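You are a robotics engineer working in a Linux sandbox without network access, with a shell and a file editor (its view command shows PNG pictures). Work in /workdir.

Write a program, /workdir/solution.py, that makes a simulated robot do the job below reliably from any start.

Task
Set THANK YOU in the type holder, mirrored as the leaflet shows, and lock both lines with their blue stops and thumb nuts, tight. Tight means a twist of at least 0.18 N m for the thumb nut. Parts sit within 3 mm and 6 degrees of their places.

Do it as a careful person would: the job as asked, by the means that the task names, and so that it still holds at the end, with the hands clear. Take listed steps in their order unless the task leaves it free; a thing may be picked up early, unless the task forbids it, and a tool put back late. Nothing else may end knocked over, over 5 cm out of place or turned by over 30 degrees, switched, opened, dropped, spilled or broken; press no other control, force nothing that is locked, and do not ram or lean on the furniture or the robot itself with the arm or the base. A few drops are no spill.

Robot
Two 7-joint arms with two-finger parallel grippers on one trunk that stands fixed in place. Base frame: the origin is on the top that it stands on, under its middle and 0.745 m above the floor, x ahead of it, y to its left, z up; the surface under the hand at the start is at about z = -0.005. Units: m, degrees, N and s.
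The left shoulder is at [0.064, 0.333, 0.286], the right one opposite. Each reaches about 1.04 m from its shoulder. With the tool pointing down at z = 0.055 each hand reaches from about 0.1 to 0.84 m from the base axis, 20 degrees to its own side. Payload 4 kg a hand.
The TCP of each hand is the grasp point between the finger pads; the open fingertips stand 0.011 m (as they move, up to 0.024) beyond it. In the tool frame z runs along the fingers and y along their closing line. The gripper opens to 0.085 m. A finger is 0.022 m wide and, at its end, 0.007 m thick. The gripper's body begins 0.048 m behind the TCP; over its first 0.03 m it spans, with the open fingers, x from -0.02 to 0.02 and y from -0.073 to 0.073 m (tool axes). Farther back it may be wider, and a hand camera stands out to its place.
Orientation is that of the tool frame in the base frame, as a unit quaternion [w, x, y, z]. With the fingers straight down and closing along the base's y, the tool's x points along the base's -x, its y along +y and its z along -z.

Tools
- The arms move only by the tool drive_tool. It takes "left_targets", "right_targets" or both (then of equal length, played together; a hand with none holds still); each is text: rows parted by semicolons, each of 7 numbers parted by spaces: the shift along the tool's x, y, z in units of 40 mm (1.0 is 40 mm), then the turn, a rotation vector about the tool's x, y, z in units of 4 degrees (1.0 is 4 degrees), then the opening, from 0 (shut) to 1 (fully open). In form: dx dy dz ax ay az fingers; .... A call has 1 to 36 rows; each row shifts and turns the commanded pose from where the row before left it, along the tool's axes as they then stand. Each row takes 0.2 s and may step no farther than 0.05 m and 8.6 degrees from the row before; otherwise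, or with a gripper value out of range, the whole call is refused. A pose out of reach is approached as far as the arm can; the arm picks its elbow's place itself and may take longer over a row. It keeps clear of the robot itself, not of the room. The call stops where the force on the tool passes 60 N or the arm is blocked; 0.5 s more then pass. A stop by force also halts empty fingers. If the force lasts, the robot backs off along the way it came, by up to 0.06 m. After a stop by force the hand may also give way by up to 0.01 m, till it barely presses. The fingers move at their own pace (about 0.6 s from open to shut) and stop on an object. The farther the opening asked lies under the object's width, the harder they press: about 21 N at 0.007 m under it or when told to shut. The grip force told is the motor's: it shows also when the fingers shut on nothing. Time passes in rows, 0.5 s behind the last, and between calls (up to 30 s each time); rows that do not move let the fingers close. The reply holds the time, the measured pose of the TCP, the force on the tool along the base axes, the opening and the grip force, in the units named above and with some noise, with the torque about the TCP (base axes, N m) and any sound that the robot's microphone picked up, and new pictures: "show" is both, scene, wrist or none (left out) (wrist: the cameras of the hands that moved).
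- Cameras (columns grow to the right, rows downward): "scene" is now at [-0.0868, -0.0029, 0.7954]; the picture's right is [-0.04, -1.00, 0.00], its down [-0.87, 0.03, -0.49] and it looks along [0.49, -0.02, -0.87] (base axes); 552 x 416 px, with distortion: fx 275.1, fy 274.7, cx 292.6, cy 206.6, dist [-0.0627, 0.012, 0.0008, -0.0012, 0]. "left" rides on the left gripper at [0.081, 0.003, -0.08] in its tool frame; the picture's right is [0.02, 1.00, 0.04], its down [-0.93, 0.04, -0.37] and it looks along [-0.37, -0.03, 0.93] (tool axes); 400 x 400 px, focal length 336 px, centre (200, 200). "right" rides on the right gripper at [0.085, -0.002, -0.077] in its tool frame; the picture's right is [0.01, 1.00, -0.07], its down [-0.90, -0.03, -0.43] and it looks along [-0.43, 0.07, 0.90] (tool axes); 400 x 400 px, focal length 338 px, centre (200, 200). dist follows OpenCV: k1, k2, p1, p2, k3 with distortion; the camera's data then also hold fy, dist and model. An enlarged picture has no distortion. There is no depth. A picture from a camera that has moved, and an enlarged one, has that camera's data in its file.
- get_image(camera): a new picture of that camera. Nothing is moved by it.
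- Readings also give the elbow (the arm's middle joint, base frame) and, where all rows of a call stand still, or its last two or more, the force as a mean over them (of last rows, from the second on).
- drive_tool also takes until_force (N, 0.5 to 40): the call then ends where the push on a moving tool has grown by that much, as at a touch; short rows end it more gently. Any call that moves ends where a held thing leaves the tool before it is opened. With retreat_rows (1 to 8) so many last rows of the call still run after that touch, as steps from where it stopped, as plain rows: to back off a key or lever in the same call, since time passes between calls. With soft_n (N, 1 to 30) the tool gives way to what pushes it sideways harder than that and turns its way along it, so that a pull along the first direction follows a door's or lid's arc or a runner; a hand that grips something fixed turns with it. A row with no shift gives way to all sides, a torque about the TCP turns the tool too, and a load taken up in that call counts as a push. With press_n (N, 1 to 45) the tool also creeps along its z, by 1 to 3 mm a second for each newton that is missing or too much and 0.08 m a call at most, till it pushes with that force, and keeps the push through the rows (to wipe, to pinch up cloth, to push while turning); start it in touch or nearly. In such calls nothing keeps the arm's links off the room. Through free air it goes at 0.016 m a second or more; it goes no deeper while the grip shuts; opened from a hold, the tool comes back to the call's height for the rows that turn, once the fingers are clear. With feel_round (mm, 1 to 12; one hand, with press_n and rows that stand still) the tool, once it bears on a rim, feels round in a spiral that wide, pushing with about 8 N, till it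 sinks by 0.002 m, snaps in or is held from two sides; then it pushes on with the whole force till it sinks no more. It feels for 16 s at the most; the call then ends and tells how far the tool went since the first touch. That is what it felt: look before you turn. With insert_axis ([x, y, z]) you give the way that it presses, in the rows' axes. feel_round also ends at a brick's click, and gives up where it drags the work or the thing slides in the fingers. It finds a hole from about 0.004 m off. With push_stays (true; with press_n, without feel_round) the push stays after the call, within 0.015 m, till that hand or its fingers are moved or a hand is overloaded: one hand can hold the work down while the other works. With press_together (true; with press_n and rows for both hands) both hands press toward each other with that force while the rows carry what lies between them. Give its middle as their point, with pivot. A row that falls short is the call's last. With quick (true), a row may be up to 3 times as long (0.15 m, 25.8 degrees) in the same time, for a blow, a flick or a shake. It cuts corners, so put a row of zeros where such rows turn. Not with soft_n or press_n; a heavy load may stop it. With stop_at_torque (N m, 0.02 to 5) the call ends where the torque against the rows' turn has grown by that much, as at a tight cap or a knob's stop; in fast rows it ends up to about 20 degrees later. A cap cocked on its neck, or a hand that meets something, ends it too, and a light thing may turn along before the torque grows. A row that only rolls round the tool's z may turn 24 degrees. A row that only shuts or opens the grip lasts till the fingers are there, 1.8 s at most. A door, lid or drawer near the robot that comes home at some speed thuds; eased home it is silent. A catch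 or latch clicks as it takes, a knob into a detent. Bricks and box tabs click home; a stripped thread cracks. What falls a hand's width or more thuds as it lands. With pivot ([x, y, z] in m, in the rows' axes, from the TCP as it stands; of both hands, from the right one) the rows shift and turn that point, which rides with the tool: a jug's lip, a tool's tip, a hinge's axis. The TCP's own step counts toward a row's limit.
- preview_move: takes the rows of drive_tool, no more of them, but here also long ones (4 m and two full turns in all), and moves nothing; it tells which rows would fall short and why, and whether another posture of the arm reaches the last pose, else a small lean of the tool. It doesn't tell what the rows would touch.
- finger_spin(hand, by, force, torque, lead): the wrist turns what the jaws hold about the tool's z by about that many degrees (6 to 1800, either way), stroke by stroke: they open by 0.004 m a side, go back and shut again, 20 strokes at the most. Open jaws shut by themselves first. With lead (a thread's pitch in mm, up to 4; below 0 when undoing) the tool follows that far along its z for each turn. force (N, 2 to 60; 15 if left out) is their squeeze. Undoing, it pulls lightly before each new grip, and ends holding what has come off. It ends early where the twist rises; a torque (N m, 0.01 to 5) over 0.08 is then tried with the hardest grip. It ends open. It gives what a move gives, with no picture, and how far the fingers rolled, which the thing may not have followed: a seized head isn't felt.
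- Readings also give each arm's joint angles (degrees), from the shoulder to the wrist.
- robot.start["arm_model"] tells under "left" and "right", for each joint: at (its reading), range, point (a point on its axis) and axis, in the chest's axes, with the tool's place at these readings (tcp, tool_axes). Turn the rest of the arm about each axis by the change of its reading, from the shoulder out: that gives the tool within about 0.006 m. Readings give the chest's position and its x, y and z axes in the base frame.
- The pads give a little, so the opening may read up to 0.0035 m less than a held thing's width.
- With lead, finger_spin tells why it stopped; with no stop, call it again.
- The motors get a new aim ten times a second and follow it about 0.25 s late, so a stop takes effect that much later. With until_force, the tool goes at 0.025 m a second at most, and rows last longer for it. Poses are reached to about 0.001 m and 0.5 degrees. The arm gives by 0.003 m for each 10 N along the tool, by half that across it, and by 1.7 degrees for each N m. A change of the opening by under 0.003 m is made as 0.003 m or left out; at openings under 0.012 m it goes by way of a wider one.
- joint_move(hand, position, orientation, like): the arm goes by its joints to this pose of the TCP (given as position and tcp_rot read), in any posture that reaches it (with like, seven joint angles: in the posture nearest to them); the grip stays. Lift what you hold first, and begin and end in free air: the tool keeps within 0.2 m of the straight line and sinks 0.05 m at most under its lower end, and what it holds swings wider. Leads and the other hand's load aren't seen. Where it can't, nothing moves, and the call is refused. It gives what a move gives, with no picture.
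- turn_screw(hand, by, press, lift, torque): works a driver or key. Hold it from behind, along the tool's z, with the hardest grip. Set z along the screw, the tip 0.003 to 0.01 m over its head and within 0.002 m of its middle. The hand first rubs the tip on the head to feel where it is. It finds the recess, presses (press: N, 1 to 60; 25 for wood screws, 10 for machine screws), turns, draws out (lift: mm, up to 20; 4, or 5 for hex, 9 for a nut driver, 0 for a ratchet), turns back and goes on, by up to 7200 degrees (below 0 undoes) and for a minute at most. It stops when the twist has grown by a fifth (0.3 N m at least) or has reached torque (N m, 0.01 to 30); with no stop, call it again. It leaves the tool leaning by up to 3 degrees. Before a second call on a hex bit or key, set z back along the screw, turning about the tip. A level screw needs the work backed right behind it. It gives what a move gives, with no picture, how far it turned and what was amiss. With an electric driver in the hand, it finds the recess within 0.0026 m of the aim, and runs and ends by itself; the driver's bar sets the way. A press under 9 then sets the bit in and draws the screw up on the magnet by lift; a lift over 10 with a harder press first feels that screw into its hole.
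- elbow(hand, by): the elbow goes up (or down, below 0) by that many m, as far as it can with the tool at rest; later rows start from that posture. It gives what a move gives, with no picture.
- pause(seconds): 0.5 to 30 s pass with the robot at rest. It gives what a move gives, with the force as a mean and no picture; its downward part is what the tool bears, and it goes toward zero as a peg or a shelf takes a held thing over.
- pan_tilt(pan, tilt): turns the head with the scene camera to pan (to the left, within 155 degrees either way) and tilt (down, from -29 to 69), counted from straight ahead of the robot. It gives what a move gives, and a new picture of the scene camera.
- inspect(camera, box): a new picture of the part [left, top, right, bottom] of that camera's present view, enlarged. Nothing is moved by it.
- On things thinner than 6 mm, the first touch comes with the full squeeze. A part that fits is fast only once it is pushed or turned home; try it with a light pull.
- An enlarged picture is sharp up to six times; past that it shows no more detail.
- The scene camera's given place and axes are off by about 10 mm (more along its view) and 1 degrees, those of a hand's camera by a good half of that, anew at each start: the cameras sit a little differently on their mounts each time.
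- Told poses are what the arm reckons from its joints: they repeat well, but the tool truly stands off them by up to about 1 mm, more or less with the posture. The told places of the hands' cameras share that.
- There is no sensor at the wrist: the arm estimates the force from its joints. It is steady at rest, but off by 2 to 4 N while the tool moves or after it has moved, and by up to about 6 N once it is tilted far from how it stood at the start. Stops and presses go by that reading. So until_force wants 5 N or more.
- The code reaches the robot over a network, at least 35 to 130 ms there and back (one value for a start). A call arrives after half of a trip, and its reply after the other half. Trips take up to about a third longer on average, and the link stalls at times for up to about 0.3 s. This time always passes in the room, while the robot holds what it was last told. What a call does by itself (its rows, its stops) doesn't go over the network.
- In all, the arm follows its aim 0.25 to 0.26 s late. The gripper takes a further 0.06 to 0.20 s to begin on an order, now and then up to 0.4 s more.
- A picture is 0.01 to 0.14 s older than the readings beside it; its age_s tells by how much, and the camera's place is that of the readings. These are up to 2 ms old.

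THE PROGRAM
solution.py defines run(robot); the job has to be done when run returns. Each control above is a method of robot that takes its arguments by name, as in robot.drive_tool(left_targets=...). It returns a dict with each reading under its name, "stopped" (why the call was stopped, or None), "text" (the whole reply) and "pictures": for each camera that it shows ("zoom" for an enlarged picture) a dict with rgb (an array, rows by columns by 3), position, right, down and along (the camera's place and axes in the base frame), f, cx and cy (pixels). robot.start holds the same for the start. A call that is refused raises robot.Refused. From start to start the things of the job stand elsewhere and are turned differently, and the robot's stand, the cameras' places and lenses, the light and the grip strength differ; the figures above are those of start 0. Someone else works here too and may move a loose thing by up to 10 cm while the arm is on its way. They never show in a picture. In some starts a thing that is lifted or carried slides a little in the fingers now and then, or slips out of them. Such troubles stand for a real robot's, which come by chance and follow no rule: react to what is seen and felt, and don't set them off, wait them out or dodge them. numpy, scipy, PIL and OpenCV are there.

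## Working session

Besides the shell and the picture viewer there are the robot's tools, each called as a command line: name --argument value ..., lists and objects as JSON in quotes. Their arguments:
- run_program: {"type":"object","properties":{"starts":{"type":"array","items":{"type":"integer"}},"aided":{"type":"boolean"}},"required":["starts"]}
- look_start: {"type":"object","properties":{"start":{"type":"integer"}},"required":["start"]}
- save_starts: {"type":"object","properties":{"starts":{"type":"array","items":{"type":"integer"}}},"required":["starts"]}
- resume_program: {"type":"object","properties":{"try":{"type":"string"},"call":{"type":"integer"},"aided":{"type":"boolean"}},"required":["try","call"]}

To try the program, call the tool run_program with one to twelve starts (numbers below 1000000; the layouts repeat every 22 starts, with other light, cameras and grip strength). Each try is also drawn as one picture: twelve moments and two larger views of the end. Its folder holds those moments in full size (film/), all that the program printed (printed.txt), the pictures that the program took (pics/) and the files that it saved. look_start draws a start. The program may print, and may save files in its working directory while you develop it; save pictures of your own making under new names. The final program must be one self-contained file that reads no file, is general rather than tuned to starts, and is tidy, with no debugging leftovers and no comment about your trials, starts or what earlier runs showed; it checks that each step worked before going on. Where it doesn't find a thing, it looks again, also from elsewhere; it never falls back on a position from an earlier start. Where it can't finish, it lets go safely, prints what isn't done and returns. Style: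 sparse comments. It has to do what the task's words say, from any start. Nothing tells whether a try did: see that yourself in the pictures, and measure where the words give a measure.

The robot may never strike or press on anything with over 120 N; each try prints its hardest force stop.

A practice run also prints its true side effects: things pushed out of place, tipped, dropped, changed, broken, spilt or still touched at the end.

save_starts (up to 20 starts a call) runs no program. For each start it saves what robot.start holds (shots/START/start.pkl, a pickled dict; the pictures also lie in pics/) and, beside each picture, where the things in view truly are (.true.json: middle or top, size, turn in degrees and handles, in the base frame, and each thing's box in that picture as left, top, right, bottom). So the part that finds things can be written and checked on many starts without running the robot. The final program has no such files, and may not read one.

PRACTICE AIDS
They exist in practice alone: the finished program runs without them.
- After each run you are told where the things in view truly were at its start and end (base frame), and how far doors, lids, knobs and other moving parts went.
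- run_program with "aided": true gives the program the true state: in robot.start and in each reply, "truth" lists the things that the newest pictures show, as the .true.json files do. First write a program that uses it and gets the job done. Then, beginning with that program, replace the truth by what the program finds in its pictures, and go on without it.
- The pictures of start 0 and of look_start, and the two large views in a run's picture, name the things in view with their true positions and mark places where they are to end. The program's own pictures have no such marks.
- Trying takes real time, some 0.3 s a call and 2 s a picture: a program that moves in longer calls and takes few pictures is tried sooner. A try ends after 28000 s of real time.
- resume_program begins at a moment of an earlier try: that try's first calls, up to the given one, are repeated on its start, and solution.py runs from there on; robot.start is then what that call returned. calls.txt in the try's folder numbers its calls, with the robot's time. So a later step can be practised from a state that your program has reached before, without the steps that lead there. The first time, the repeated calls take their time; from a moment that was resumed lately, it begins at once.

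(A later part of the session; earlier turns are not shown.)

```bash
cd /workdir && cat dev/src/i_look.py
```

```text
# ---------------------------------------------------------------- looking round

class Unfinished(Exception):
    """The job cannot go on."""


class Scout:
    """Moves the arms through free air and finds out where things are."""

    def __init__(self, robot):
        self.robot = robot
        self.arms = [Arm(robot, "left"), Arm(robot, "right")]
        self.world = World(self.arms)
        self.arm = None

    def get_ready(self):
        """Lifts both hands over everything on the table."""
        for arm in self.arms:
            polar = to_polar(arm.base, arm.aim)
            polar[2] = max(polar[2], TALLEST + 0.08)
            arm.drive([from_polar(arm.base, polar)])
            polar[1:3] = 0.4, TALLEST + 0.15
            arm.drive([from_polar(arm.base, polar)], gap=0.03)
            polar[3:] = 0
            arm.take_posture(from_polar(arm.base, polar + [20 * arm.sign, 0, 0, 0, 0, 0]))

    def use(self, arm):
        """Makes an arm the working one, with the other out of its way."""
        if not arm.working:
            self.arm = other = self.arms[arm is self.arms[0]]
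            self.travel(other.park)
            self.arm, arm.working, other.working = arm, True, False
        if arm.holder is None and self.world.slots:
            self.calibrate()

    def travel(self, goal, load=None):
        """Goes through free air to a pose. A shoulder that has wound itself round is first
        turned back, where the upper arm stands upright."""
        arm = self.arm
        if abs(arm.joints[2]) > 90:
            swing = arm.sign * np.clip(arm.sign * to_polar(arm.base, arm.aim)[0], -30, 110)
            upright = from_polar(arm.base, [swing, 0.31, TALLEST + 0.15, 0, 0, 0])
            with suppress(Setback, self.robot.Refused):
                self.follow_route(upright, load)
                arm.take_posture(upright)
        self.follow_route(goal, load)

    def follow_route(self, goal, load):
        arm = self.arm
        route = plan_route(arm.base, arm.aim, goal, self.world.obstacles(arm), max(arm.gap, arm.opening), load)
        if route is None:
            raise Setback("there is no clear way")
        for first in range(0, len(route), 30):
            arm.drive(route[first:first + 30])
            arm.raise_elbow()

    def stands(self, target, distances):
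        """Safe tool poses that look at a point, their cameras' poses and the costs of going there."""
        arm, obstacles = self.arm, self.world.obstacles(self.arm)
        tools = np.concatenate([viewpoints(arm, target, distance) for distance in distances])
        cameras = tools @ arm.mount()
        cost = strain(arm.base, tools) + 100 * abs(length(cameras[:, :3, 3] - target) - distances[0])
        cost += 0.08 * abs(to_polar(arm.base, tools) - to_polar(arm.base, arm.aim))[:, 5] + 0.1 * lean_of(tools)
        safe = (np.isfinite(cost) & (obstacles.arm_clearance(arm.base, tools, arm.gap) > 0.03)
                & (obstacles.clearance(tools, finger_balls(arm.gap)[::5]) > 0.025))
        return tools[safe], cameras[safe], cost[safe]

    def look(self, target, distances, direction=-Z, heading=None, size=0.02):
        """Points the hand's camera at a target, as nearly along a direction as it can."""
        tools, cameras, cost = self.stands(target, distances)
        cost += np.degrees(np.arccos(np.clip(unit(target - cameras[:, :3, 3]) @ unit(direction), -1, 1)))
        if heading is not None and len(tools):
            cost += 0.6 * abs(to_polar(self.arm.base, tools)[:, 5] - heading)
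        clear = (k for k in np.argsort(cost) if not screened(
            target + size * CUBE[1::3], cameras[k, :3, 3], self.world.screens(self.arm, tools[k])).any())
        for k in itertools.islice(clear, 4):
            with suppress(Setback):
                self.travel(tools[k])
                return True
        return False

    def photo(self):
        return self.arm.photo().behind(self.world.screens(self.arm, self.arm.pose))

    def close_up(self, point, radius=0.045):
        arm, world = self.arm, self.world
        walls = moved(shifted(arm.holder, -1.5 * MM * Z), world.holder_model.boxes)
        return arm.close_up(point, radius).behind(world.screens(arm, arm.pose) + walls)

    def scene_views(self):
        yield View(self.robot.get_image(camera="scene")["pictures"]["scene"])
        for pan in (0, -60, 60, -120, 120):
            yield View(self.robot.pan_tilt(pan=pan, tilt=60)["pictures"]["scene"])

    def find_holder(self, first_view):
        model = holder_model(USUAL_SCALE)
        for scene in itertools.chain([first_view], self.scene_views()):
            for likeness, pose in spot_holder(scene, [0.25, 0, 0.012], 0.7, 0.004):
                middle = apply(pose, HOLDER_MIDDLE)
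                if likeness < 0.45:
                    continue
                self.use(min(self.arms, key=lambda arm: abs(length(middle - arm.base) - 0.42)))
                if self.look(middle, [0.48, 0.52], size=0.04):
                    view = self.photo()
                    found = track_holder(view, model, spot_holder(view, middle, 0.06, 0.002)[0][1])
                    if found.share > 0.7:
                        middle = view.at_height(apply(found.pose, HOLDER_MIDDLE), middle[2])
                        self.world.holder = frame(middle, turn(Z, bearing(found.pose[:, 0]))) @ frame(-HOLDER_MIDDLE)
                        return
        raise Unfinished("the type holder was not found")

    def find_leaflet(self):
        """Looks beside the holder for the leaflet, which stands tall, and gives the pictures."""
        for side in turn(Z, [0, 180, 90, -90]):
            axes, views = self.world.holder[:3, :3] @ side, []
            for along in (-0.08, 0.02, 0.12):
                target = apply(self.world.holder, HOLDER_MIDDLE) + axes @ [along, 0.25, 0.12]
                if self.look(target, [0.5, 0.45, 0.4], axes @ [0, 0.6, -1], size=0.06):
                    views.append(self.photo())
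            if self.note_leaflet(views, 0, 0.02):
                return views
        return []

    def note_leaflet(self, views, table, margin):
        for view in views:
            view.correct(self.arm.fix)
        found = find_leaflet(views, table)
        if found:
            self.world.leaflet = [(pose, half + margin) for pose, half in leaflet_boxes(*found)]
        return found

    def calibrate(self):
        """Learns how the working arm's camera truly sits, from views of the holder and the fingers."""
        arm, world, shots = self.arm, self.world, []
        arm.gap = 0.035
        for heading, distance, aside, slant in ((-85, 0.24, (0.03, 0), (0, 0)), (-45, 0.32, (-0.05, 0), (0.35, 0)),
                                                (0, 0.24, (0, -0.03), (-0.5, 0)), (0, 0.24, (0, 0), (0.3, 0)),
                                                (45, 0.32, (0.06, 0), (0, 0.4)), (85, 0.24, (-0.02, 0), (0, 0))):
            target = apply(world.holder, HOLDER_MIDDLE + [*aside, 0])
            if self.look(target, [distance, distance + 0.05], world.holder[:3, :3] @ [*slant, -1], heading):
                shots.append((self.photo().behind(world.part_boxes()), arm.pose, arm.opening))
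        holder, scale, finger = world.holder, world.scale, None
        for with_fingers in (False, False, True, True):
            if with_fingers:
                offset = np.median([finger_offset(*shot) for shot in shots], 0)
                if length(offset) < 3 * MM:
                    finger = apply(inverse(arm.told_mount), PAD), apply(inverse(arm.mount()), PAD + offset)
            sightings = [(view, track_holder(view, holder_model(scale), holder)) for view, _, _ in shots]
            sightings = [pair for pair in sightings if pair[1].share > 0.68]
            if len(sightings) < 2:
                raise Setback("the holder does not show clearly")
            arm.fix, holder, scale = fit_camera(sightings, holder, scale, bool(world.slots), finger)
            for view, _, _ in shots:
                view.correct(arm.fix)
        arm.holder = holder
        return scale

    def get_bearings(self):
        world = self.world
        first_view = next(self.scene_views())
        self.get_ready()
        self.find_holder(first_view)
        leaflet_views = self.find_leaflet()
        world.table = 0.05
        world.scale = retry(self.calibrate, 2)
        world.holder, world.holder_model = self.arm.holder, holder_model(world.scale)
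        world.table = world.holder[2, 3] - BODY_HEIGHT * world.scale * MM
        self.note_leaflet(leaflet_views, world.table, 0.003)
        world.shapes = make_shapes(world.scale)
        world.slots = make_slots(world.shapes, world.scale)
        world.map = TableMap(apply(world.holder, HOLDER_MIDDLE) * [1, 1, 0] + world.table * Z)
        self.survey(world.all_found, self.likely_cells(), 0.42)

    def likely_cells(self, beyond=0.0):
        """Weights for the search: high on the stretch of table along the holder."""
        world = self.world
        x, y, _ = np.moveaxis(apply(inverse(world.holder), world.map.cells) - HOLDER_MIDDLE, -1, 0)
        weights = np.where((abs(x) < 0.46) & (abs(y + 0.03) < 0.24), 1.2 - world.map.range, beyond)
        fixed = Obstacles(-1, world.leaflet, world.rods(self.arm))
        return weights * (world.map.range < 0.64) * (fixed.distance(world.map.cells + 0.01 * Z) > 0.02)

    def survey(self, satisfied, weights, distance):
        """Looks over the weighted cells of the table for parts, till it is satisfied."""
        cells, weights = self.world.map.cells[::2, ::2] + 0.012 * Z, weights[::2, ::2].copy()
        skipped, doubtful = np.zeros(weights.shape, bool), []
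        self.arm.gap = 0.02
        for _ in range(16):
            demand = ndimage.gaussian_filter(weights, 5, mode="constant") * (weights > 0) * ~skipped
            if satisfied() or demand.max() < 0.004:
                break
            target = cells[np.unravel_index(np.argmax(demand), demand.shape)]
            skipped |= length(cells - target) < 0.05
            if self.overlook(target, distance, cells[weights > 0], weights[weights > 0]):
                view = self.photo()
                self.world.map.update(view)
                self.world.board = self.world.map.board()
                weights[view.sees(cells[..., None, :] + 0.018 * CUBE[1::6], 8).all(-1)] = 0
                for point in self.new_things(view, target):
                    if not satisfied() and sum(length(point - other) < 0.015 for other in doubtful) < 3:
                        doubtful += [point] * (not self.examine(point))
        return satisfied()

    def new_things(self, view, target):
        """Where a picture shows something unknown. Known things are masked in a second pass, to part it from them."""
        world, points = self.world, []
        for masked in (False, True):
            known = world.part_boxes() + moved(world.holder, world.holder_model.boxes)
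            for point in small_things(view.behind(known * masked), target):
                sight = view.at_height(point, point[2] + np.array([[-6], [0], [8]]) * MM)
                if (view.sees(point + 6 * MM * CUBE[1::6]).all() and length(point - world.holder[:3, 3]) < 0.7
                        and Obstacles(-1, world.part_boxes()).distance(sight).min() > 5 * MM
                        and not world.over_holder(point, -0.012)
                        and all(length(point - other) > 0.01 for other in points)):
                    points.append(point)
                    yield point

    def overlook(self, target, distance, cells, weights):
        """Goes where the camera has the target and as many other cells as possible in view."""
        tools, cameras, cost = self.stands(target, [distance, 0.8 * distance])
        local = apply(inverse(cameras), cells)
        u, v = local[..., 0] / local[..., 2], local[..., 1] / local[..., 2]
        steep = unit(cameras[:, None, :3, 3] - cells)[..., 2] > 0.7
        worth = weights * (0.2 + np.exp(-(length(cells - target) / 0.15) ** 2))
        covered = (abs(u) < 0.52) & (v > -0.52) & (v < 0.15) & steep
        gains = {k: (covered[k] & ~screened(cells, cameras[k, :3, 3], self.world.screens(self.arm, tools[k])))
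                 @ worth / (60 + cost[k]) for k in np.argsort(-(covered @ worth) / (60 + cost))[:120]}
        for k in sorted(gains, key=gains.get, reverse=True)[:3]:
            if gains[k] > 0:
                with suppress(Setback):
                    self.travel(tools[k])
                    return True
        return False

    def examine(self, point):
        """Looks closely at something new, and notes it if it is a part and no thing beyond the table's edge."""
        part = self.identify([self.close_up(point)], point)
        return part and (part.share > 0.88 or self.world.map.surrounds(part.place)) and self.note(part)

    def identify(self, views, point, expected=None, names=None):
        """The part near a point. The holder's edges can mimic a block, but it is darker."""
        world, view = self.world, views[0]
        rim = apply(world.holder, [(x * MM, y * MM * world.scale, 0) for x in range(-150, 1, 5) for y in (-43, -9, 9, 43)])
        shades = view.rectified(rim[None])[0][0].mean(-1)[view.sees(rim + MM * Z)]

        def plausible(part):
            if part.shape.name in BLOCK_WIDTHS and world.over_holder(part.place, 0.005) and len(shades) > 5:
                if np.percentile(part.shape.colours(view, part.pose).mean(-1), 20) < 1.2 * np.median(shades) + 4:
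                    return False
            return part.shape.has_colour(view, part.pose)

        part = recognise(views, point, [world.shapes[name] for name in names or world.shapes], plausible, expected)
        if part:
            part.pose = world.grounded(part, view, 3 * MM if len(views) > 1 else 12 * MM)
            if Obstacles(-1, moved(world.holder, world.holder_model.boxes[:-2])).distance(part.place) < MM:
                return None
        return part

    def note(self, part):
        """Adds a part to those known, in place of what was thought to be there."""
        world = self.world
        if not part or any(slot.part and length(slot.part.place - part.place) < 8 * MM for slot in world.slots):
            return None
        for other in world.loose_parts():
            if length((other.place - part.place)[:2]) < 0.012:
                world.parts.remove(other)
        world.parts.append(part)
        return part

    def forget(self, part):
        if part in self.world.parts:
            self.world.parts.remove(part)

    def read_letter(self, part):
        """Looks from its sides at a letter whose face was not seen, and gives what is known then."""
        eyes = []
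        sides = [sign * axis for axis in part.pose[:3, 2::-1].T if abs(axis[2]) < 0.5 for sign in (1, -1)]
        for side in sides:
            if self.look(part.place, [0.22, 0.26, 0.32], -Z - side, size=0.01):
                view = self.close_up(part.place).behind(self.world.part_boxes(part))
                found = self.identify([view], part.place, names=LETTERS)
                if found and found.legible:
                    self.forget(part)
                    return self.note(found)
                eyes.append(unit(view.eye - part.place))
        if abs(part.pose[2, 2]) < 0.5 and any(eye @ part.pose[:3, 2] > 0.3 for eye in eyes):
            turned = part.pose @ frame(axes=turn(X if abs(part.pose[2, 0]) < 0.5 else Y, [90, 180, 270]))
            part.pose = min(turned, key=lambda pose: max(eye @ pose[:3, 2] for eye in eyes))
        part.circled = True
        return part

    def find(self, shape, last_seen):
        """A loose part of that shape, or else a letter that could be it."""
        world = self.world

        def candidates():
            loose = world.loose_parts()
            return ([part for part in loose if part.shape is shape and part.legible]
                    or [part for part in loose if not part.legible and shape.name in LETTERS])

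        def enough():
            return len(candidates()) >= sum(slot.shape is shape and not slot.part for slot in world.slots)

        searches = self.searches(enough, last_seen)
        near = world.holder[:3, 3] if last_seen is None else last_seen
        while enough() or any(searches) or candidates():
            part = min(candidates(), key=lambda part: (
                part.circled, round(abs(part.shape.half[0] - shape.half[0]) / MM),
                length(part.place - near) + 3 * max(0.85 - part.share, 0)))
            if part.legible or part.circled:
                return part
            self.read_letter(part)
        raise Unfinished(f"no {shape.name} was found")

    def search_holder(self, found, near):
        """Looks for parts lying on the holder. Its own edges mimic them, but not from two sides."""
        world = self.world
        points = apply(world.holder, np.outer([-20, -60, -100, -140], X * MM) + 8 * MM * Z)
        for point in sorted(points, key=lambda point: length(point - near)):
            views = [self.close_up(point, 0.06).behind(world.part_boxes()) for slant in (-0.3, 0.3)
                     if not found() and self.look(point, [0.22, 0.26], world.holder[:3, :3] @ [slant / 2, slant, -1])]
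            for spot in point + CUBE[1::3] * [0.013, 0.026, 0] @ world.holder[:3, :3].T:
                part = views and not found() and self.identify(views, spot)
                if part and part.shape.rate(views, part.pose).share > 0.5:
                    self.note(part)
        return found()

    def searches(self, found, last_seen):
        """Ever wider searches for a missing part."""
        world = self.world
        if last_seen is not None:
            if world.over_holder(last_seen, 0.02):
                yield self.search_holder(found, last_seen)
            yield self.survey(found, self.likely_cells(1) * (length(world.map.cells - last_seen) < 0.16), 0.36)
        yield self.survey(found, self.likely_cells(0.2), 0.42)
        yield self.search_holder(found, world.holder[:3, 3])
        for arm in sorted(self.arms, key=lambda arm: arm is not self.arm):
            self.use(arm)
            for part in world.loose_parts():
                if not found() and self.look(part.place, [0.22, 0.28]):
                    self.note(self.identify([self.close_up(part.place)], part.place))
            yield self.survey(found, self.likely_cells(0.2), 0.32)

    def holder_in(self, view):
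        """The holder's pose as a close-up from the working arm shows it."""
        holder = self.arm.holder
        fits = [self.world.holder_model.fit([view], holder @ frame(shift * MM), [1.5, 1.5, 0.1, 0, 0, 0.1], (4, 3, 2))
                for shift in CUBE[1::3] * 1.2]
        best = max(fits, key=merit_of)
        return best.pose if best.share > 0.45 else holder

    def check_slot(self, slot, view):
        """Whether a close-up shows the slot's part sitting in its place."""
        world = self.world
        place = self.holder_in(view.behind(world.part_boxes())) @ slot.present_pose()
        starts = [shifted(place, shift * MM * place[:3, 0]) for shift in (0, -1.2, 1.2)]
        views = [view.behind(world.part_boxes(slot.part))]
        found = max((slot.shape.fit(views, start, [2, 2, 0.1, 0.2, 0.2, 4]) for start in starts), key=merit_of)
        askew = angle_between(found.pose, place) * (slot.shape.name != "nut")
        stopped = any(other.shape.name == "stop" for other in world.filled(slot.line))
        leeway = 2.7 * MM if stopped else 1.9 * MM
        return found.share > 0.55 and length(found.place - place[:3, 3]) < leeway and askew < 4.5

    def nut_height(self, slot):
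        """How far a nut stands over its seat, seen from aside; None if it is not on its stud."""
        world, place = self.world, slot.part.place
        for side in (X, -Y, Y, X - Y, X + Y):
            if self.look(place, [0.2, 0.24, 0.28], world.holder[:3, :3] @ (0.8 * unit(side) - Z)):
                view = self.close_up(place)
                seat = self.holder_in(view.behind(world.part_boxes())) @ slot.pose
                views = [view.behind(world.part_boxes(slot.part))]
                found = max((slot.shape.fit(views, shifted(seat, rise * MM * Z), [1, 1, 1, 0, 0, 0])
                             for rise in np.arange(-1, LONGEST_THREAD, 0.7)), key=merit_of)
                ahead = seat[:3, 3] - view.eye
                ray = (found.place - view.eye) @ turn(Z, bearing(ahead))
                _, aside, height = ray * length(ahead[:2]) / ray[0] - ahead[2] * Z
                if found.share > 0.55 and abs(aside) < 2 * MM and unit(ahead)[2] > -0.96:
                    return height
        return None


def retry(step, times):
    for _ in range(times - 1):
        with suppress(Setback):
            return step()
    return step()
```

```bash
cd /workdir && cat dev/src/j_job.py dev/trace.py
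```

```text
# ---------------------------------------------------------------- the job

TWIST = 0.22  # N m: the 0.18 that counts as tight, and a margin for the arm's reading
TRIALS = np.array([(0, 0, 0), (-1.2, 0, 0), (1.2, 0, 0), (0, 1, 0), (0, -1, 0), (-2.3, 0, 0), (2.3, 0, 0)]) * MM


class Job(Scout):
    """Takes each part to its place and tightens the nuts."""

    def __init__(self, robot):
        super().__init__(robot)
        self.held = self.plan = None
        self.last_seen = None

    def work(self):
        self.get_bearings()
        slots = self.world.slots
        self.complete([slot for slot in slots if slot.shape.name not in ("stop", "nut")])
        self.complete([slot for slot in slots if slot.shape.name != "nut"])
        self.complete(slots)

    def complete(self, slots):
        """Fills the slots in order, then looks them all over and mends what is amiss."""
        for _ in range(3):
            for slot in slots:
                self.last_seen = None
                self.persist(slot)
            if self.audit(slots):
                return
        raise Unfinished("parts do not stay in their places")

    def persist(self, slot):
        """Sets a slot's part, and tightens it if it is a nut, starting over after each setback."""
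        for _ in range(16):
            try:
                if slot.part or self.advance(slot):
                    if slot.shape.name != "nut" or slot.tight or self.tighten(slot):
                        return
            except (Setback, self.robot.Refused):
                self.recover()
        raise Unfinished(f"{slot} could not be {'tightened' if slot.part else 'set'}")

    def audit(self, slots):
        """Looks at parts that have been set; those that are not in place count as loose again."""
        world = self.world
        doubtful = [slot for slot in slots if slot.part and not slot.tight]
        self.arm.gap = 0.03
        for slant, end in itertools.product((0, 0.3, -0.3), (-45 * MM, -115 * MM)):
            near = [slot for slot in doubtful if abs(slot.present_pose()[0, 3] - end) < 0.045]
            target = apply(world.holder, [end, 0, 0.01])
            if near and self.look(target, [0.24, 0.28], world.holder[:3, :3] @ [slant, 0.1, -1]):
                view = self.close_up(target, 0.06)
                doubtful = [slot for slot in doubtful if slot not in near or not self.check_slot(slot, view)]
        for slot in doubtful:
            slot.part = None
        return all(slot.part for slot in slots)

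    def advance(self, slot):
        """Makes one move toward filling a slot, and tells if it is filled."""
        world = self.world
        later = [other for other in world.filled(slot.line) if world.slots.index(other) > world.slots.index(slot)]
        if later:
            if later[-1].tight:
                raise Unfinished(f"{slot} is out of place in a locked line")
            part, later[-1].part = later[-1].part, None
            return self.put_aside(part)
        part = self.find(slot.shape, self.last_seen)
        for other in world.loose_parts():
            if other is not part and world.over_holder(other.place, 0):
                return self.put_aside(other)
        return self.move(part, lambda part: self.choose_plan(part, slot))

    def put_aside(self, part):
        return self.move(part, lambda part: self.world.plan_relay(part, self.arm))

    def choose_plan(self, part, slot):
        """Straight into the slot if that is easy enough, else by way of a free spot."""
        straight, ideal = self.world.plan_setting(part, slot, self.arm)
        if not ideal:
            raise Unfinished(f"no hand can get to the place of {slot}")
        if straight and straight.cost < ideal.cost + 30 + 100 * part.relays:
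            return straight
        return self.world.plan_relay(part, ideal.arm) or straight

    def move(self, part, planner):
        self.last_seen = part.place
        plan = planner(part)
        if not plan:
            return self.make_room(part)
        for _ in range(4):
            self.use(plan.arm)
            part = self.approach(part, plan)
            gaps = [plan.width, plan.width + PICK_PLAY]
            around = self.world.obstacles(self.arm, part)
            if min(around.clearance(part.pose @ plan.grip, finger_balls(gap)) for gap in gaps) > 0:
                break
            plan = planner(part)
            if not plan:
                return False
            if plan.arm is self.arm and angle_between(part.pose @ plan.grip, self.arm.aim) < 15:
                break
        else:
            return False
        self.pick(part, plan)
        return self.set_in() if plan.slot else self.put_down()

    def make_room(self, part):
        """Gets to know more of the table, or takes away the neighbour that blocks a part."""
        world = self.world
        near = [other for other in world.loose_parts() if 0 < length(other.place - part.place) < 0.07]
        for other in sorted(near, key=lambda other: length(other.place - part.place)):
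            if world.plan_relay(other, self.arm):
                return self.put_aside(other)
        self.forget(part)
        between = np.mean([arm.base for arm in self.arms], 0) + 0.3 * X
        self.survey(lambda: False, 1.0 * (length(world.map.cells - between) < 0.2), 0.42)
        return False

    def approach(self, part, plan):
        """Brings the open hand over a part and measures from two sides where it is now."""
        arm, world, views = self.arm, self.world, []
        arm.gap = plan.width + PICK_PLAY
        grip, around = part.pose @ plan.grip, world.obstacles(arm)
        first = next((tool for tool in grip @ OVERLOOKS if np.isfinite(strain(arm.base, tool))
                      and around.arm_clearance(arm.base, tool, arm.gap) > 0.012
                      and around.clearance(tool, finger_balls(arm.gap)) > 0.01), None)
        try:
            for tool in [first] * (first is not None) + [grip @ BACK_OFF]:
                arm.drive([tool]) if views else self.travel(tool)
                views.insert(0, self.close_up(part.place).behind(world.part_boxes(part)))
        except Setback:
            world.failures.append((arm, grip))
            raise
        found = self.identify(views, part.place, part)
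        if not found or found.shape is not part.shape or angle_between(found.pose, part.pose) > 20:
            self.forget(part)
            self.note(found)
            raise Setback(f"the {part.shape.name} is not as it was")
        part.pose = found.pose
        return part

    def reach_in(self, tool):
        """Lowers the open fingers round a part."""
        self.arm.drive([tool @ frame(-0.03 * Z)], step=0.015, swing=5)
        self.arm.drive([tool], step=0.004, touching=True, until_force=9)
        if length((self.arm.pose - tool)[:3, 3]) > 2.5 * MM:
            self.world.failures.append((self.arm, tool))
            raise Setback("the fingers met something")

    def pick(self, part, plan):
        arm = self.arm
        self.reach_in(part.pose @ plan.grip)
        arm.set_gap(0)
        if abs(arm.opening - plan.width) > (1.5 if plan.slot and part.shape.name != "nut" else 3.5) * MM:
            self.world.failures.append((arm, arm.pose))
            raise Setback(f"the {part.shape.name} is not between the fingers")
        self.forget(part)
        self.held, self.plan = part, plan
        plan.grip = plan.grip @ frame(apply(inverse(part.pose @ plan.grip), arm.pose[:3, 3]) * [1, 0, 1])
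        self.lift()

    def lift(self):
        self.arm.drive([shifted(self.arm.aim, 0.04 * Z)], step=0.012)

    def carry(self, pose):
        """Takes the held part through free air to a pose."""
        hull = apply(inverse(self.plan.grip), self.held.shape.hull[::2])
        self.travel(pose @ self.plan.grip, np.column_stack([hull, np.zeros(len(hull))]))

    def check_hold(self):
        """Measures how the held part sits in the fingers, and gives the close-up."""
        arm, plan, shape = self.arm, self.plan, self.held.shape
        if arm.opening < plan.width - 4 * MM:
            raise Setback(f"the {shape.name} slipped out")
        expected, axes = arm.pose @ inverse(plan.grip), arm.pose[:3, :3]
        view = self.close_up(expected[:3, 3] - 0.012 * Z)
        found = shape.fit([view], expected, [0.15, 1, 0.15, 0.1, 0.3, 0.1], axes=axes)
        edges = EdgeMap(view, found.place, 0.012)
        turned = [edges.slide(shape, frame(expected[:3, 3], tilt @ expected[:3, :3]), unit(view.eye - found.place))
                  for tilt in turn(axes[:, 1], np.arange(-32, 33, 4))]
        slid = max((shape.fit([view], guess.pose, [3, 1, 3, 0.1, 5, 0.1], axes=axes)
                    for guess in [found, *sorted(turned, key=merit_of)[-4:]]), key=merit_of)
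        if slid.merit > 1.08 * found.merit:
            found = slid
        if found.share < 0.55:
            raise Setback(f"the {shape.name} sits askew in the fingers")
        plan.grip = inverse(found.pose) @ arm.pose
        return view.behind(moved(found.pose, shape.boxes) + self.world.part_boxes())

    def set_in(self):
        """Takes the held part into its slot, and tells if it is seen there afterwards."""
        arm, world, plan, slot = self.arm, self.world, self.plan, self.plan.slot
        on_stud = slot.shape.name in ("stop", "nut")
        line = world.filled(slot.line)
        push = max(other.short for other in [plan, *line]) - plan.short + 2.5 * MM
        gap = frame(-push * X * (not on_stud))
        thread = LONGEST_THREAD * MM * (slot.shape.name == "nut")
        height = 0.021 if thread else 0.029
        self.carry(shifted(arm.holder @ gap @ plan.goal, 0.05 * Z))
        self.last_seen = apply(arm.holder, plan.goal[:3, 3])
        for trial in TRIALS:
            arm.drive([shifted(arm.holder @ gap @ plan.goal, height * Z) @ plan.grip], step=0.012, swing=4)
            holder = self.holder_in(self.check_hold())
            if not world.fits(arm, plan):
                raise Setback(f"the {slot.shape.name} has slid too far in the fingers")
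            tool = holder @ shifted(gap, trial) @ plan.goal @ plan.grip
            arm.drive([shifted(tool, (height - 3 * MM) * Z)], step=0.008, swing=4)
            raised = self.lower(tool, on_stud)
            if raised < max(thread, 3 * MM):
                break
            self.lift_to(tool[2, 3] + height)
        else:
            raise Setback(f"{slot} does not go in")
        if not on_stud:
            self.close_line(holder @ plan.goal @ plan.grip, holder[:3, 0])
        slot.part, slot.short, slot.raised = self.held, plan.short, np.clip(raised - MM, 0, thread)
        for other in [*line, slot]:
            other.short = min(other.short, plan.short)
            other.part.pose = world.holder @ other.present_pose()
        self.release(RELEASE_PLAY)
        return self.check_slot(slot, self.close_up(slot.part.place)) or self.audit([slot])

    def lower(self, tool, firmly):
        """Lowers the held part till it bears on something, and gives the height that it falls short by."""
        depth = -1.5 * MM if firmly else 1.2 * MM
        self.arm.drive([shifted(tool, depth * Z)], step=0.0015, touching=True, until_force=6)
        return self.arm.pose[2, 3] - tool[2, 3]

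    def close_line(self, home, along):
        """Slides the held part, just clear of the channel's floor, against its line and sets it down."""
        arm = self.arm
        arm.drive([arm.aim])
        arm.drive([shifted(home, 1.2 * MM * Z + 1.8 * MM * along)] * 3, step=0.001, touching=True)
        reached = np.clip((arm.pose - home)[:3, 3] @ along - 0.2 * MM, -2 * MM, 2 * MM)
        arm.drive([shifted(home, reached * along - 0.3 * MM * Z)], step=0.001, touching=True)

    def lift_to(self, z):
        self.arm.drive([shifted(self.arm.aim, max(z - self.arm.aim[2, 3], 0) * Z)], step=0.012)

    def choose_rest(self):
        """Finds a place on the table for the held part, as it now sits in the fingers."""
        arm, plan = self.arm, self.plan
        rest = self.world.plan_rest(arm, plan.taker or arm, self.held, plan.grip[None], np.zeros(1), plan.width)
        plan.goal = rest.goal if rest else self.held.pose

    def put_down(self):
        """Puts the held part on the table, to be taken up anew."""
        arm, plan, part = self.arm, self.plan, self.held
        self.carry(shifted(plan.goal, 0.04 * Z))
        planned = plan.grip
        with suppress(Setback):
            self.check_hold()
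        if angle_between(planned, plan.grip) > 6:
            self.choose_rest()
            self.carry(shifted(plan.goal, 0.04 * Z))
        self.last_seen = plan.goal[:3, 3]
        arm.drive([shifted(plan.goal, 0.014 * Z) @ plan.grip], step=0.01, swing=4)
        self.lower(plan.goal @ plan.grip, True)
        part.pose, part.circled = plan.goal, False
        part.relays += 1
        self.release(PICK_PLAY)
        return False

    def release(self, play):
        self.world.parts.append(self.held)
        self.held = None
        self.arm.set_gap(self.arm.opening + play)
        self.arm.drive([self.arm.aim @ BACK_OFF], step=0.012)

    def recover(self):
        """Gets the working hand empty and clear of things after a step went wrong."""
        arm, world = self.arm, self.world
        for attempt in range(5):
            with suppress(Setback, self.robot.Refused):
                if self.held:
                    arm.set_gap(0)
                    if arm.opening > 6 * MM and attempt < 3:
                        self.lift_to(world.table + 0.1)
                        self.choose_rest()
                        return self.put_down()
                    if arm.opening > 6 * MM:
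                        below = shifted(arm.aim, (world.table + 0.02 - arm.aim[2, 3]) * Z)
                        arm.drive([below], step=0.004, touching=True, until_force=6)
                    self.held, self.last_seen = None, arm.pose[:3, 3] * [1, 1, 0]
                if arm.pose[2, 3] < world.table + 0.075:
                    arm.set_gap(max(arm.gap, arm.opening + RELEASE_PLAY * (arm.gap == 0)))
                    ways = np.stack([shifted(arm.aim, 0.05 * Z), arm.aim @ BACK_OFF])
                    order = np.argsort(-world.obstacles(arm).arm_clearance(arm.base, ways, arm.gap))
                    arm.drive([ways[order[attempt % 2]]], step=0.012)
                return self.lift_to(world.table + 0.1)

    def stroke(self, plan, swing, **options):
        """Goes back with open fingers, grips the nut and turns it on. Tells if the twist stopped it."""
        def arc(last, sink):
            shares = np.linspace(0, 1, int(abs(last - angle()) / 8) + 2)[1:]
            turns = turn(Z, angle() + shares * (last - angle()))
            return plan.goal @ frame(-sink * np.outer(shares, Z), turns) @ plan.grip

        def angle():
            return bearing((inverse(plan.goal) @ arm.aim @ inverse(plan.grip))[:, 0])

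        arm, (start, end) = self.arm, plan.sweep
        arm.drive(arc(start, 0), swing=8.4)
        idle = arm.force
        arm.set_gap(0)
        if abs(arm.opening - plan.width) > 3.5 * MM:
            raise Setback("the nut is not between the fingers")
        push = arm.force - idle
        stalled = arm.drive(arc(end, THREAD_PITCH * MM * (start - end) / 360), swing=swing, touching=True, **options)
        push += arm.force
        arm.set_gap(plan.width + SPIN_PLAY)
        # The nut pushes the gripping hand toward its true axis.
        plan.goal = shifted(plan.goal, np.clip(push - arm.force, -8, 8) * [1, 1, 0] * 0.035 * MM)
        return stalled

    def work_nut(self, plan):
        """Turns a nut down as far as it stands over its seat. On the seat it is wrung as far as the
        fingers can, and this tells if it twice bore the twist."""
        arm, slot, bore = self.arm, plan.slot, False
        arm.gap = plan.width + SPIN_PLAY
        self.travel(arm.holder @ slot.pose @ plan.grip @ frame(-0.03 * Z))
        plan.goal = self.holder_in(self.close_up(slot.part.place).behind(self.world.part_boxes())) @ slot.pose
        self.reach_in(plan.goal @ plan.grip)
        turns, swing = slot.raised / (THREAD_PITCH * MM), 8.4
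        if slot.raised < 1.5 * MM:
            stalls = (self.stroke(plan, 4.2, stop_at_torque=TWIST) for _ in range(10))
            bore = any(stalls) and any(stalls)
            turns, swing = 0.7, 4.2
        for _ in range(int(np.ceil(360 * turns / np.ptp(plan.sweep)))):
            self.stroke(plan, swing)
        arm.drive([arm.aim @ BACK_OFF], step=0.012)
        return bore

    def tighten(self, slot):
        """Works a nut till it has borne the twist and is seen to have sunk no farther."""
        plan = self.world.plan_strokes(slot, self.arm)
        if not plan:
            raise Unfinished(f"no hand can turn {slot}")
        self.use(plan.arm)
        bore = False
        for _ in range(6):
            height = self.nut_height(slot)
            if height is None:
                slot.part = None
                return False
            if bore and abs(height - slot.raised) < 0.3 * THREAD_PITCH * MM:
                slot.tight = True
                return True
            slot.raised = height
            bore = self.work_nut(plan)
        return False

    def stand_clear(self):
        if self.arm:
            self.recover()
            with suppress(Setback, self.robot.Refused):
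                polar = to_polar(self.arm.base, self.arm.aim)
                polar[1:5] = 0.4, TALLEST + 0.1, 0, 0
                self.travel(from_polar(self.arm.base, polar))

    def undone(self):
        return [f"{slot} is not {'tight' if slot.part else 'set'}" for slot in self.world.slots
                if not slot.part or slot.shape.name == "nut" and not slot.tight] or ["nothing is set"]


def run(robot):
    job = Job(robot)
    try:
        job.work()
        print("THANK YOU is set and both lines are locked.")
    except (Unfinished, Setback, robot.Refused) as reason:
        print(f"Stopped because {reason}. Not done: {'; '.join(job.undone())}.")
    finally:
        job.stand_clear()


# ---- development tracing
import time as _time, pickle as _pickle, functools as _ft, traceback as _tb
np.set_printoptions(suppress=True, precision=4, linewidth=200)
_log = open("log.txt", "w", buffering=1)
_state = dict(depth=0, calls=0, t=0.0, n=0, truth={})


def LOG(*a):
    print(f"[{_state['calls']:4d} {_state['t']:6.0f}s]" + "  " * _state["depth"], *a, file=_log)


def _fmt(v):
    if isinstance(v, Sighting):
        name = getattr(v.shape, "name", "model")
        return (f"<{name} {np.round(v.place * 1e3, 1)} yaw{bearing(v.pose[:3, 0]):.1f} tilt{np.degrees(np.arccos(np.clip(v.pose[2, 2], -1, 1))):.0f}"
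                f" s{v.share:.2f} m{v.merit:.0f}{'' if v.legible else ' illegible'}>")
    if isinstance(v, Plan):
        g = "" if v.grip is None else f" grip{np.round(v.grip[:3, 3] * 1e3, 1)} lean{lean_of(v.grip):.0f}"
        return f"<plan {v.arm.side} c{v.cost:.0f}{g} -> {v.slot or 'table ' + (str(np.round(v.goal[:3, 3], 3)) if v.goal is not None else '')}>"
    if isinstance(v, Arm):
        return v.side
    if isinstance(v, Shape):
        return v.name
    if isinstance(v, View):
        return f"view{getattr(v, 'tag', '')}"
    if isinstance(v, np.ndarray) and v.shape == (4, 4):
        return f"pose{np.round(v[:3, 3] * 1e3, 1)}h{bearing(v[:3, 0]):.1f}l{min(lean_of(v), 180 - lean_of(v)):.1f}"
    if isinstance(v, np.ndarray):
        return str(np.round(v, 4)) if v.size < 8 else f"arr{v.shape}"
    if isinstance(v, (list, tuple)):
        return "[" + ", ".join(_fmt(x) for x in v[:4]) + (f"..{len(v)}" if len(v) > 4 else "") + "]"
    if isinstance(v, (float, np.floating)):
        return f"{v:.4g}"
    if callable(v) or type(v).__name__ == "dict_values":
        return "."
    return str(v)[:150]


def _trace(owner, name, extra=None):
    f = owner[name] if isinstance(owner, dict) else getattr(owner, name)
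    skip = 0 if isinstance(owner, dict) else 1

    @_ft.wraps(f)
    def g(*a, **k):
        head = f"{name}({', '.join(_fmt(x) for x in list(a[skip:]) + list(k.values()) if not isinstance(x, (Plan, Sighting)))})"
        _state.setdefault("pending", []).append([head, _state["depth"], False])
        for p in _state["pending"][:-1]:
            if not p[2]:
                d, _state["depth"] = _state["depth"], p[1]
                LOG(p[0])
                _state["depth"], p[2] = d, True
        _state["depth"] += 1
        t0 = _time.process_time()
        try:
            r = f(*a, **k)
        except BaseException as e:
            _state["depth"] -= 1
            p = _state["pending"].pop()
            LOG(("< " + name if p[2] else head), "!!", type(e).__name__, str(e)[:200])
            raise
        _state["depth"] -= 1
        p = _state["pending"].pop()
        dt = _time.process_time() - t0
        x = extra(r, *a) if extra else ""
        if not p[2] or r is not None or x:
            LOG(("< " + name if p[2] else head), "=", _fmt(r), x, f"({dt:.1f}s)" if dt > 1 else "")
        return r
    if isinstance(owner, dict):
        owner[name] = g
    else:
        setattr(owner, name, g)


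def _keep(name):
    f = getattr(Arm, name)

    def g(self, *a, **k):
        v = f(self, *a, **k)
        v.tag = _state["calls"]
        d = {key: x for key, x in v.__dict__.items() if key not in ("_tones", "rgb")}
        d["png"] = cv2.imencode(".png", v.rgb)[1]
        d.update(tool=self.pose, opening=self.opening, side=self.side, fix=self.fix)
        _pickle.dump(d, open(f"v{v.tag:04d}.pkl", "wb"))
        return v
    setattr(Arm, name, g)


_keep("photo"), _keep("close_up")
_fit = Model.fit
for _n in "get_ready use look find_holder find_leaflet survey overlook read_letter find search_holder".split():
    _trace(Scout, _n)
_trace(Scout, "travel", lambda r, s, *a: f"j{np.round(s.arm.joints).astype(int)}")
_trace(Scout, "note_leaflet")
_trace(Arm, "take_posture", lambda r, s, *a: f"j{np.round(s.joints).astype(int)}")
_trace(Scout, "calibrate", lambda r, s: f"fix{np.round(s.arm.fix[:3, 3] * 1e3, 1)} {np.round(Rotation.from_matrix(s.arm.fix[:3, :3]).as_rotvec(degrees=True), 2)} holder {_fmt(s.arm.holder)}")
for _n in "audit advance choose_plan make_room approach set_in put_down recover tighten stand_clear".split():
    _trace(Job, _n)
_arm = lambda r, s, *a: f"at {_fmt(s.arm.pose)} F{np.round(s.arm.force, 1)} open{s.arm.opening * 1e3:.1f}"
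for _n in "reach_in pick lower".split():
    _trace(Job, _n, _arm)
_trace(Job, "check_hold", lambda r, s, *a: f"grip {_fmt(s.plan.grip)}")
_stroke = Job.stroke


def _stroke_logged(self, plan, swing, **k):
    r = _stroke(self, plan, swing, **k)
    extra = ""
    if "truth" in self.robot.start and swing < 5:
        t = [t for t in self.robot.get_image(camera=self.arm.side)["truth"] if "nut" in t["name"] and length(np.array(t["centre"]) - plan.goal[:3, 3]) < 0.02]
        extra = f"yaw{t[0]['yaw']:.0f}" if t else "yaw?"
    LOG("stroke", ("S" if r else "s") if k else "p", f"g{_state.get('grip', 0):.1f} T{_state.get('twist', 0):.2f} z{self.arm.pose[2, 3] * 1e3:.1f} c{np.round(plan.goal[:3, 3] * 1e3, 1)}", extra)
    return r


_set_gap = Arm.set_gap


def _set_gap_logged(self, gap):
    before, _state["grip"] = self.torque[2], _state["last"][self.side + "_grip_force"]
    _set_gap(self, gap)
    _state["twist"] = before - self.torque[2]


Arm.set_gap = _set_gap_logged
_drive = Arm.drive


def _drive_logged(self, poses, *a, **k):
    try:
        return _drive(self, poses, *a, **k)
    except Setback as e:
        if "fell short" in str(e):
            LOG("SHORT", _fmt(self.pose), "goal", _fmt(poses[-1]), np.round(self.joints).astype(int))
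        raise


Arm.drive = _drive_logged
_trace(Scout, "nut_height")
Job.stroke = _stroke_logged
_trace(Scout, "identify")
_trace(Job, "close_line", _arm)
_settle, _cs = settle, Scout.check_slot


def _check_slot(self, slot, view, *a):
    got = []
    slot.shape.fit = lambda views, pose, *b: got.append((pose, _fit(slot.shape, views, pose, *b))) or got[-1][1]
    try:
        r = _cs(self, slot, view, *a)
    finally:
        del slot.shape.fit
    place, found = got[0][0], max(got, key=lambda g: g[1].merit)[1]
    LOG("SLOT", slot, f"view{view.tag}", r, np.round((view.at_height(found.place, place[2, 3]) - place[:3, 3]) @ place[:3, :3] * 1e3, 2)[:2], f"dz{(found.place[2] - place[2, 3]) * 1e3:.1f} a{angle_between(found.pose, place):.1f} s{found.share:.2f}")
    return r


Scout.check_slot = _check_slot


class _Spy:
    def __init__(self, robot):
        self._r, self.start, self.Refused = robot, robot.start, robot.Refused

    def __getattr__(self, name):
        f = getattr(self._r, name)

        def g(**k):
            _state["calls"] += 1
            try:
                r = f(**k)
            except self.Refused as e:
                LOG("REFUSED", name, str(e)[:300])
                raise
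            _state["t"] = r.get("time_s", _state["t"])
            if "left_grip_force" in r:
                _state["last"] = r
            if r.get("stopped"):
                LOG("STOPPED", name, r["stopped"])
            for line in r["text"].splitlines():
                if any(w in line.lower() for w in ("sound", "heard", "thud", "click", "short", "microphone")):
                    LOG("TEXT", line[:200])
            return r
        return g


_run = run
_Job_init = Job.__init__


def _init(self, robot):
    _state["job"] = self
    _Job_init(self, robot)


Job.__init__ = _init


def run(robot):
    try:
        _run(_Spy(robot))
    except Exception:
        LOG(_tb.format_exc())
        print(_tb.format_exc()[-600:])
    LOG("cpu", _time.process_time())
```

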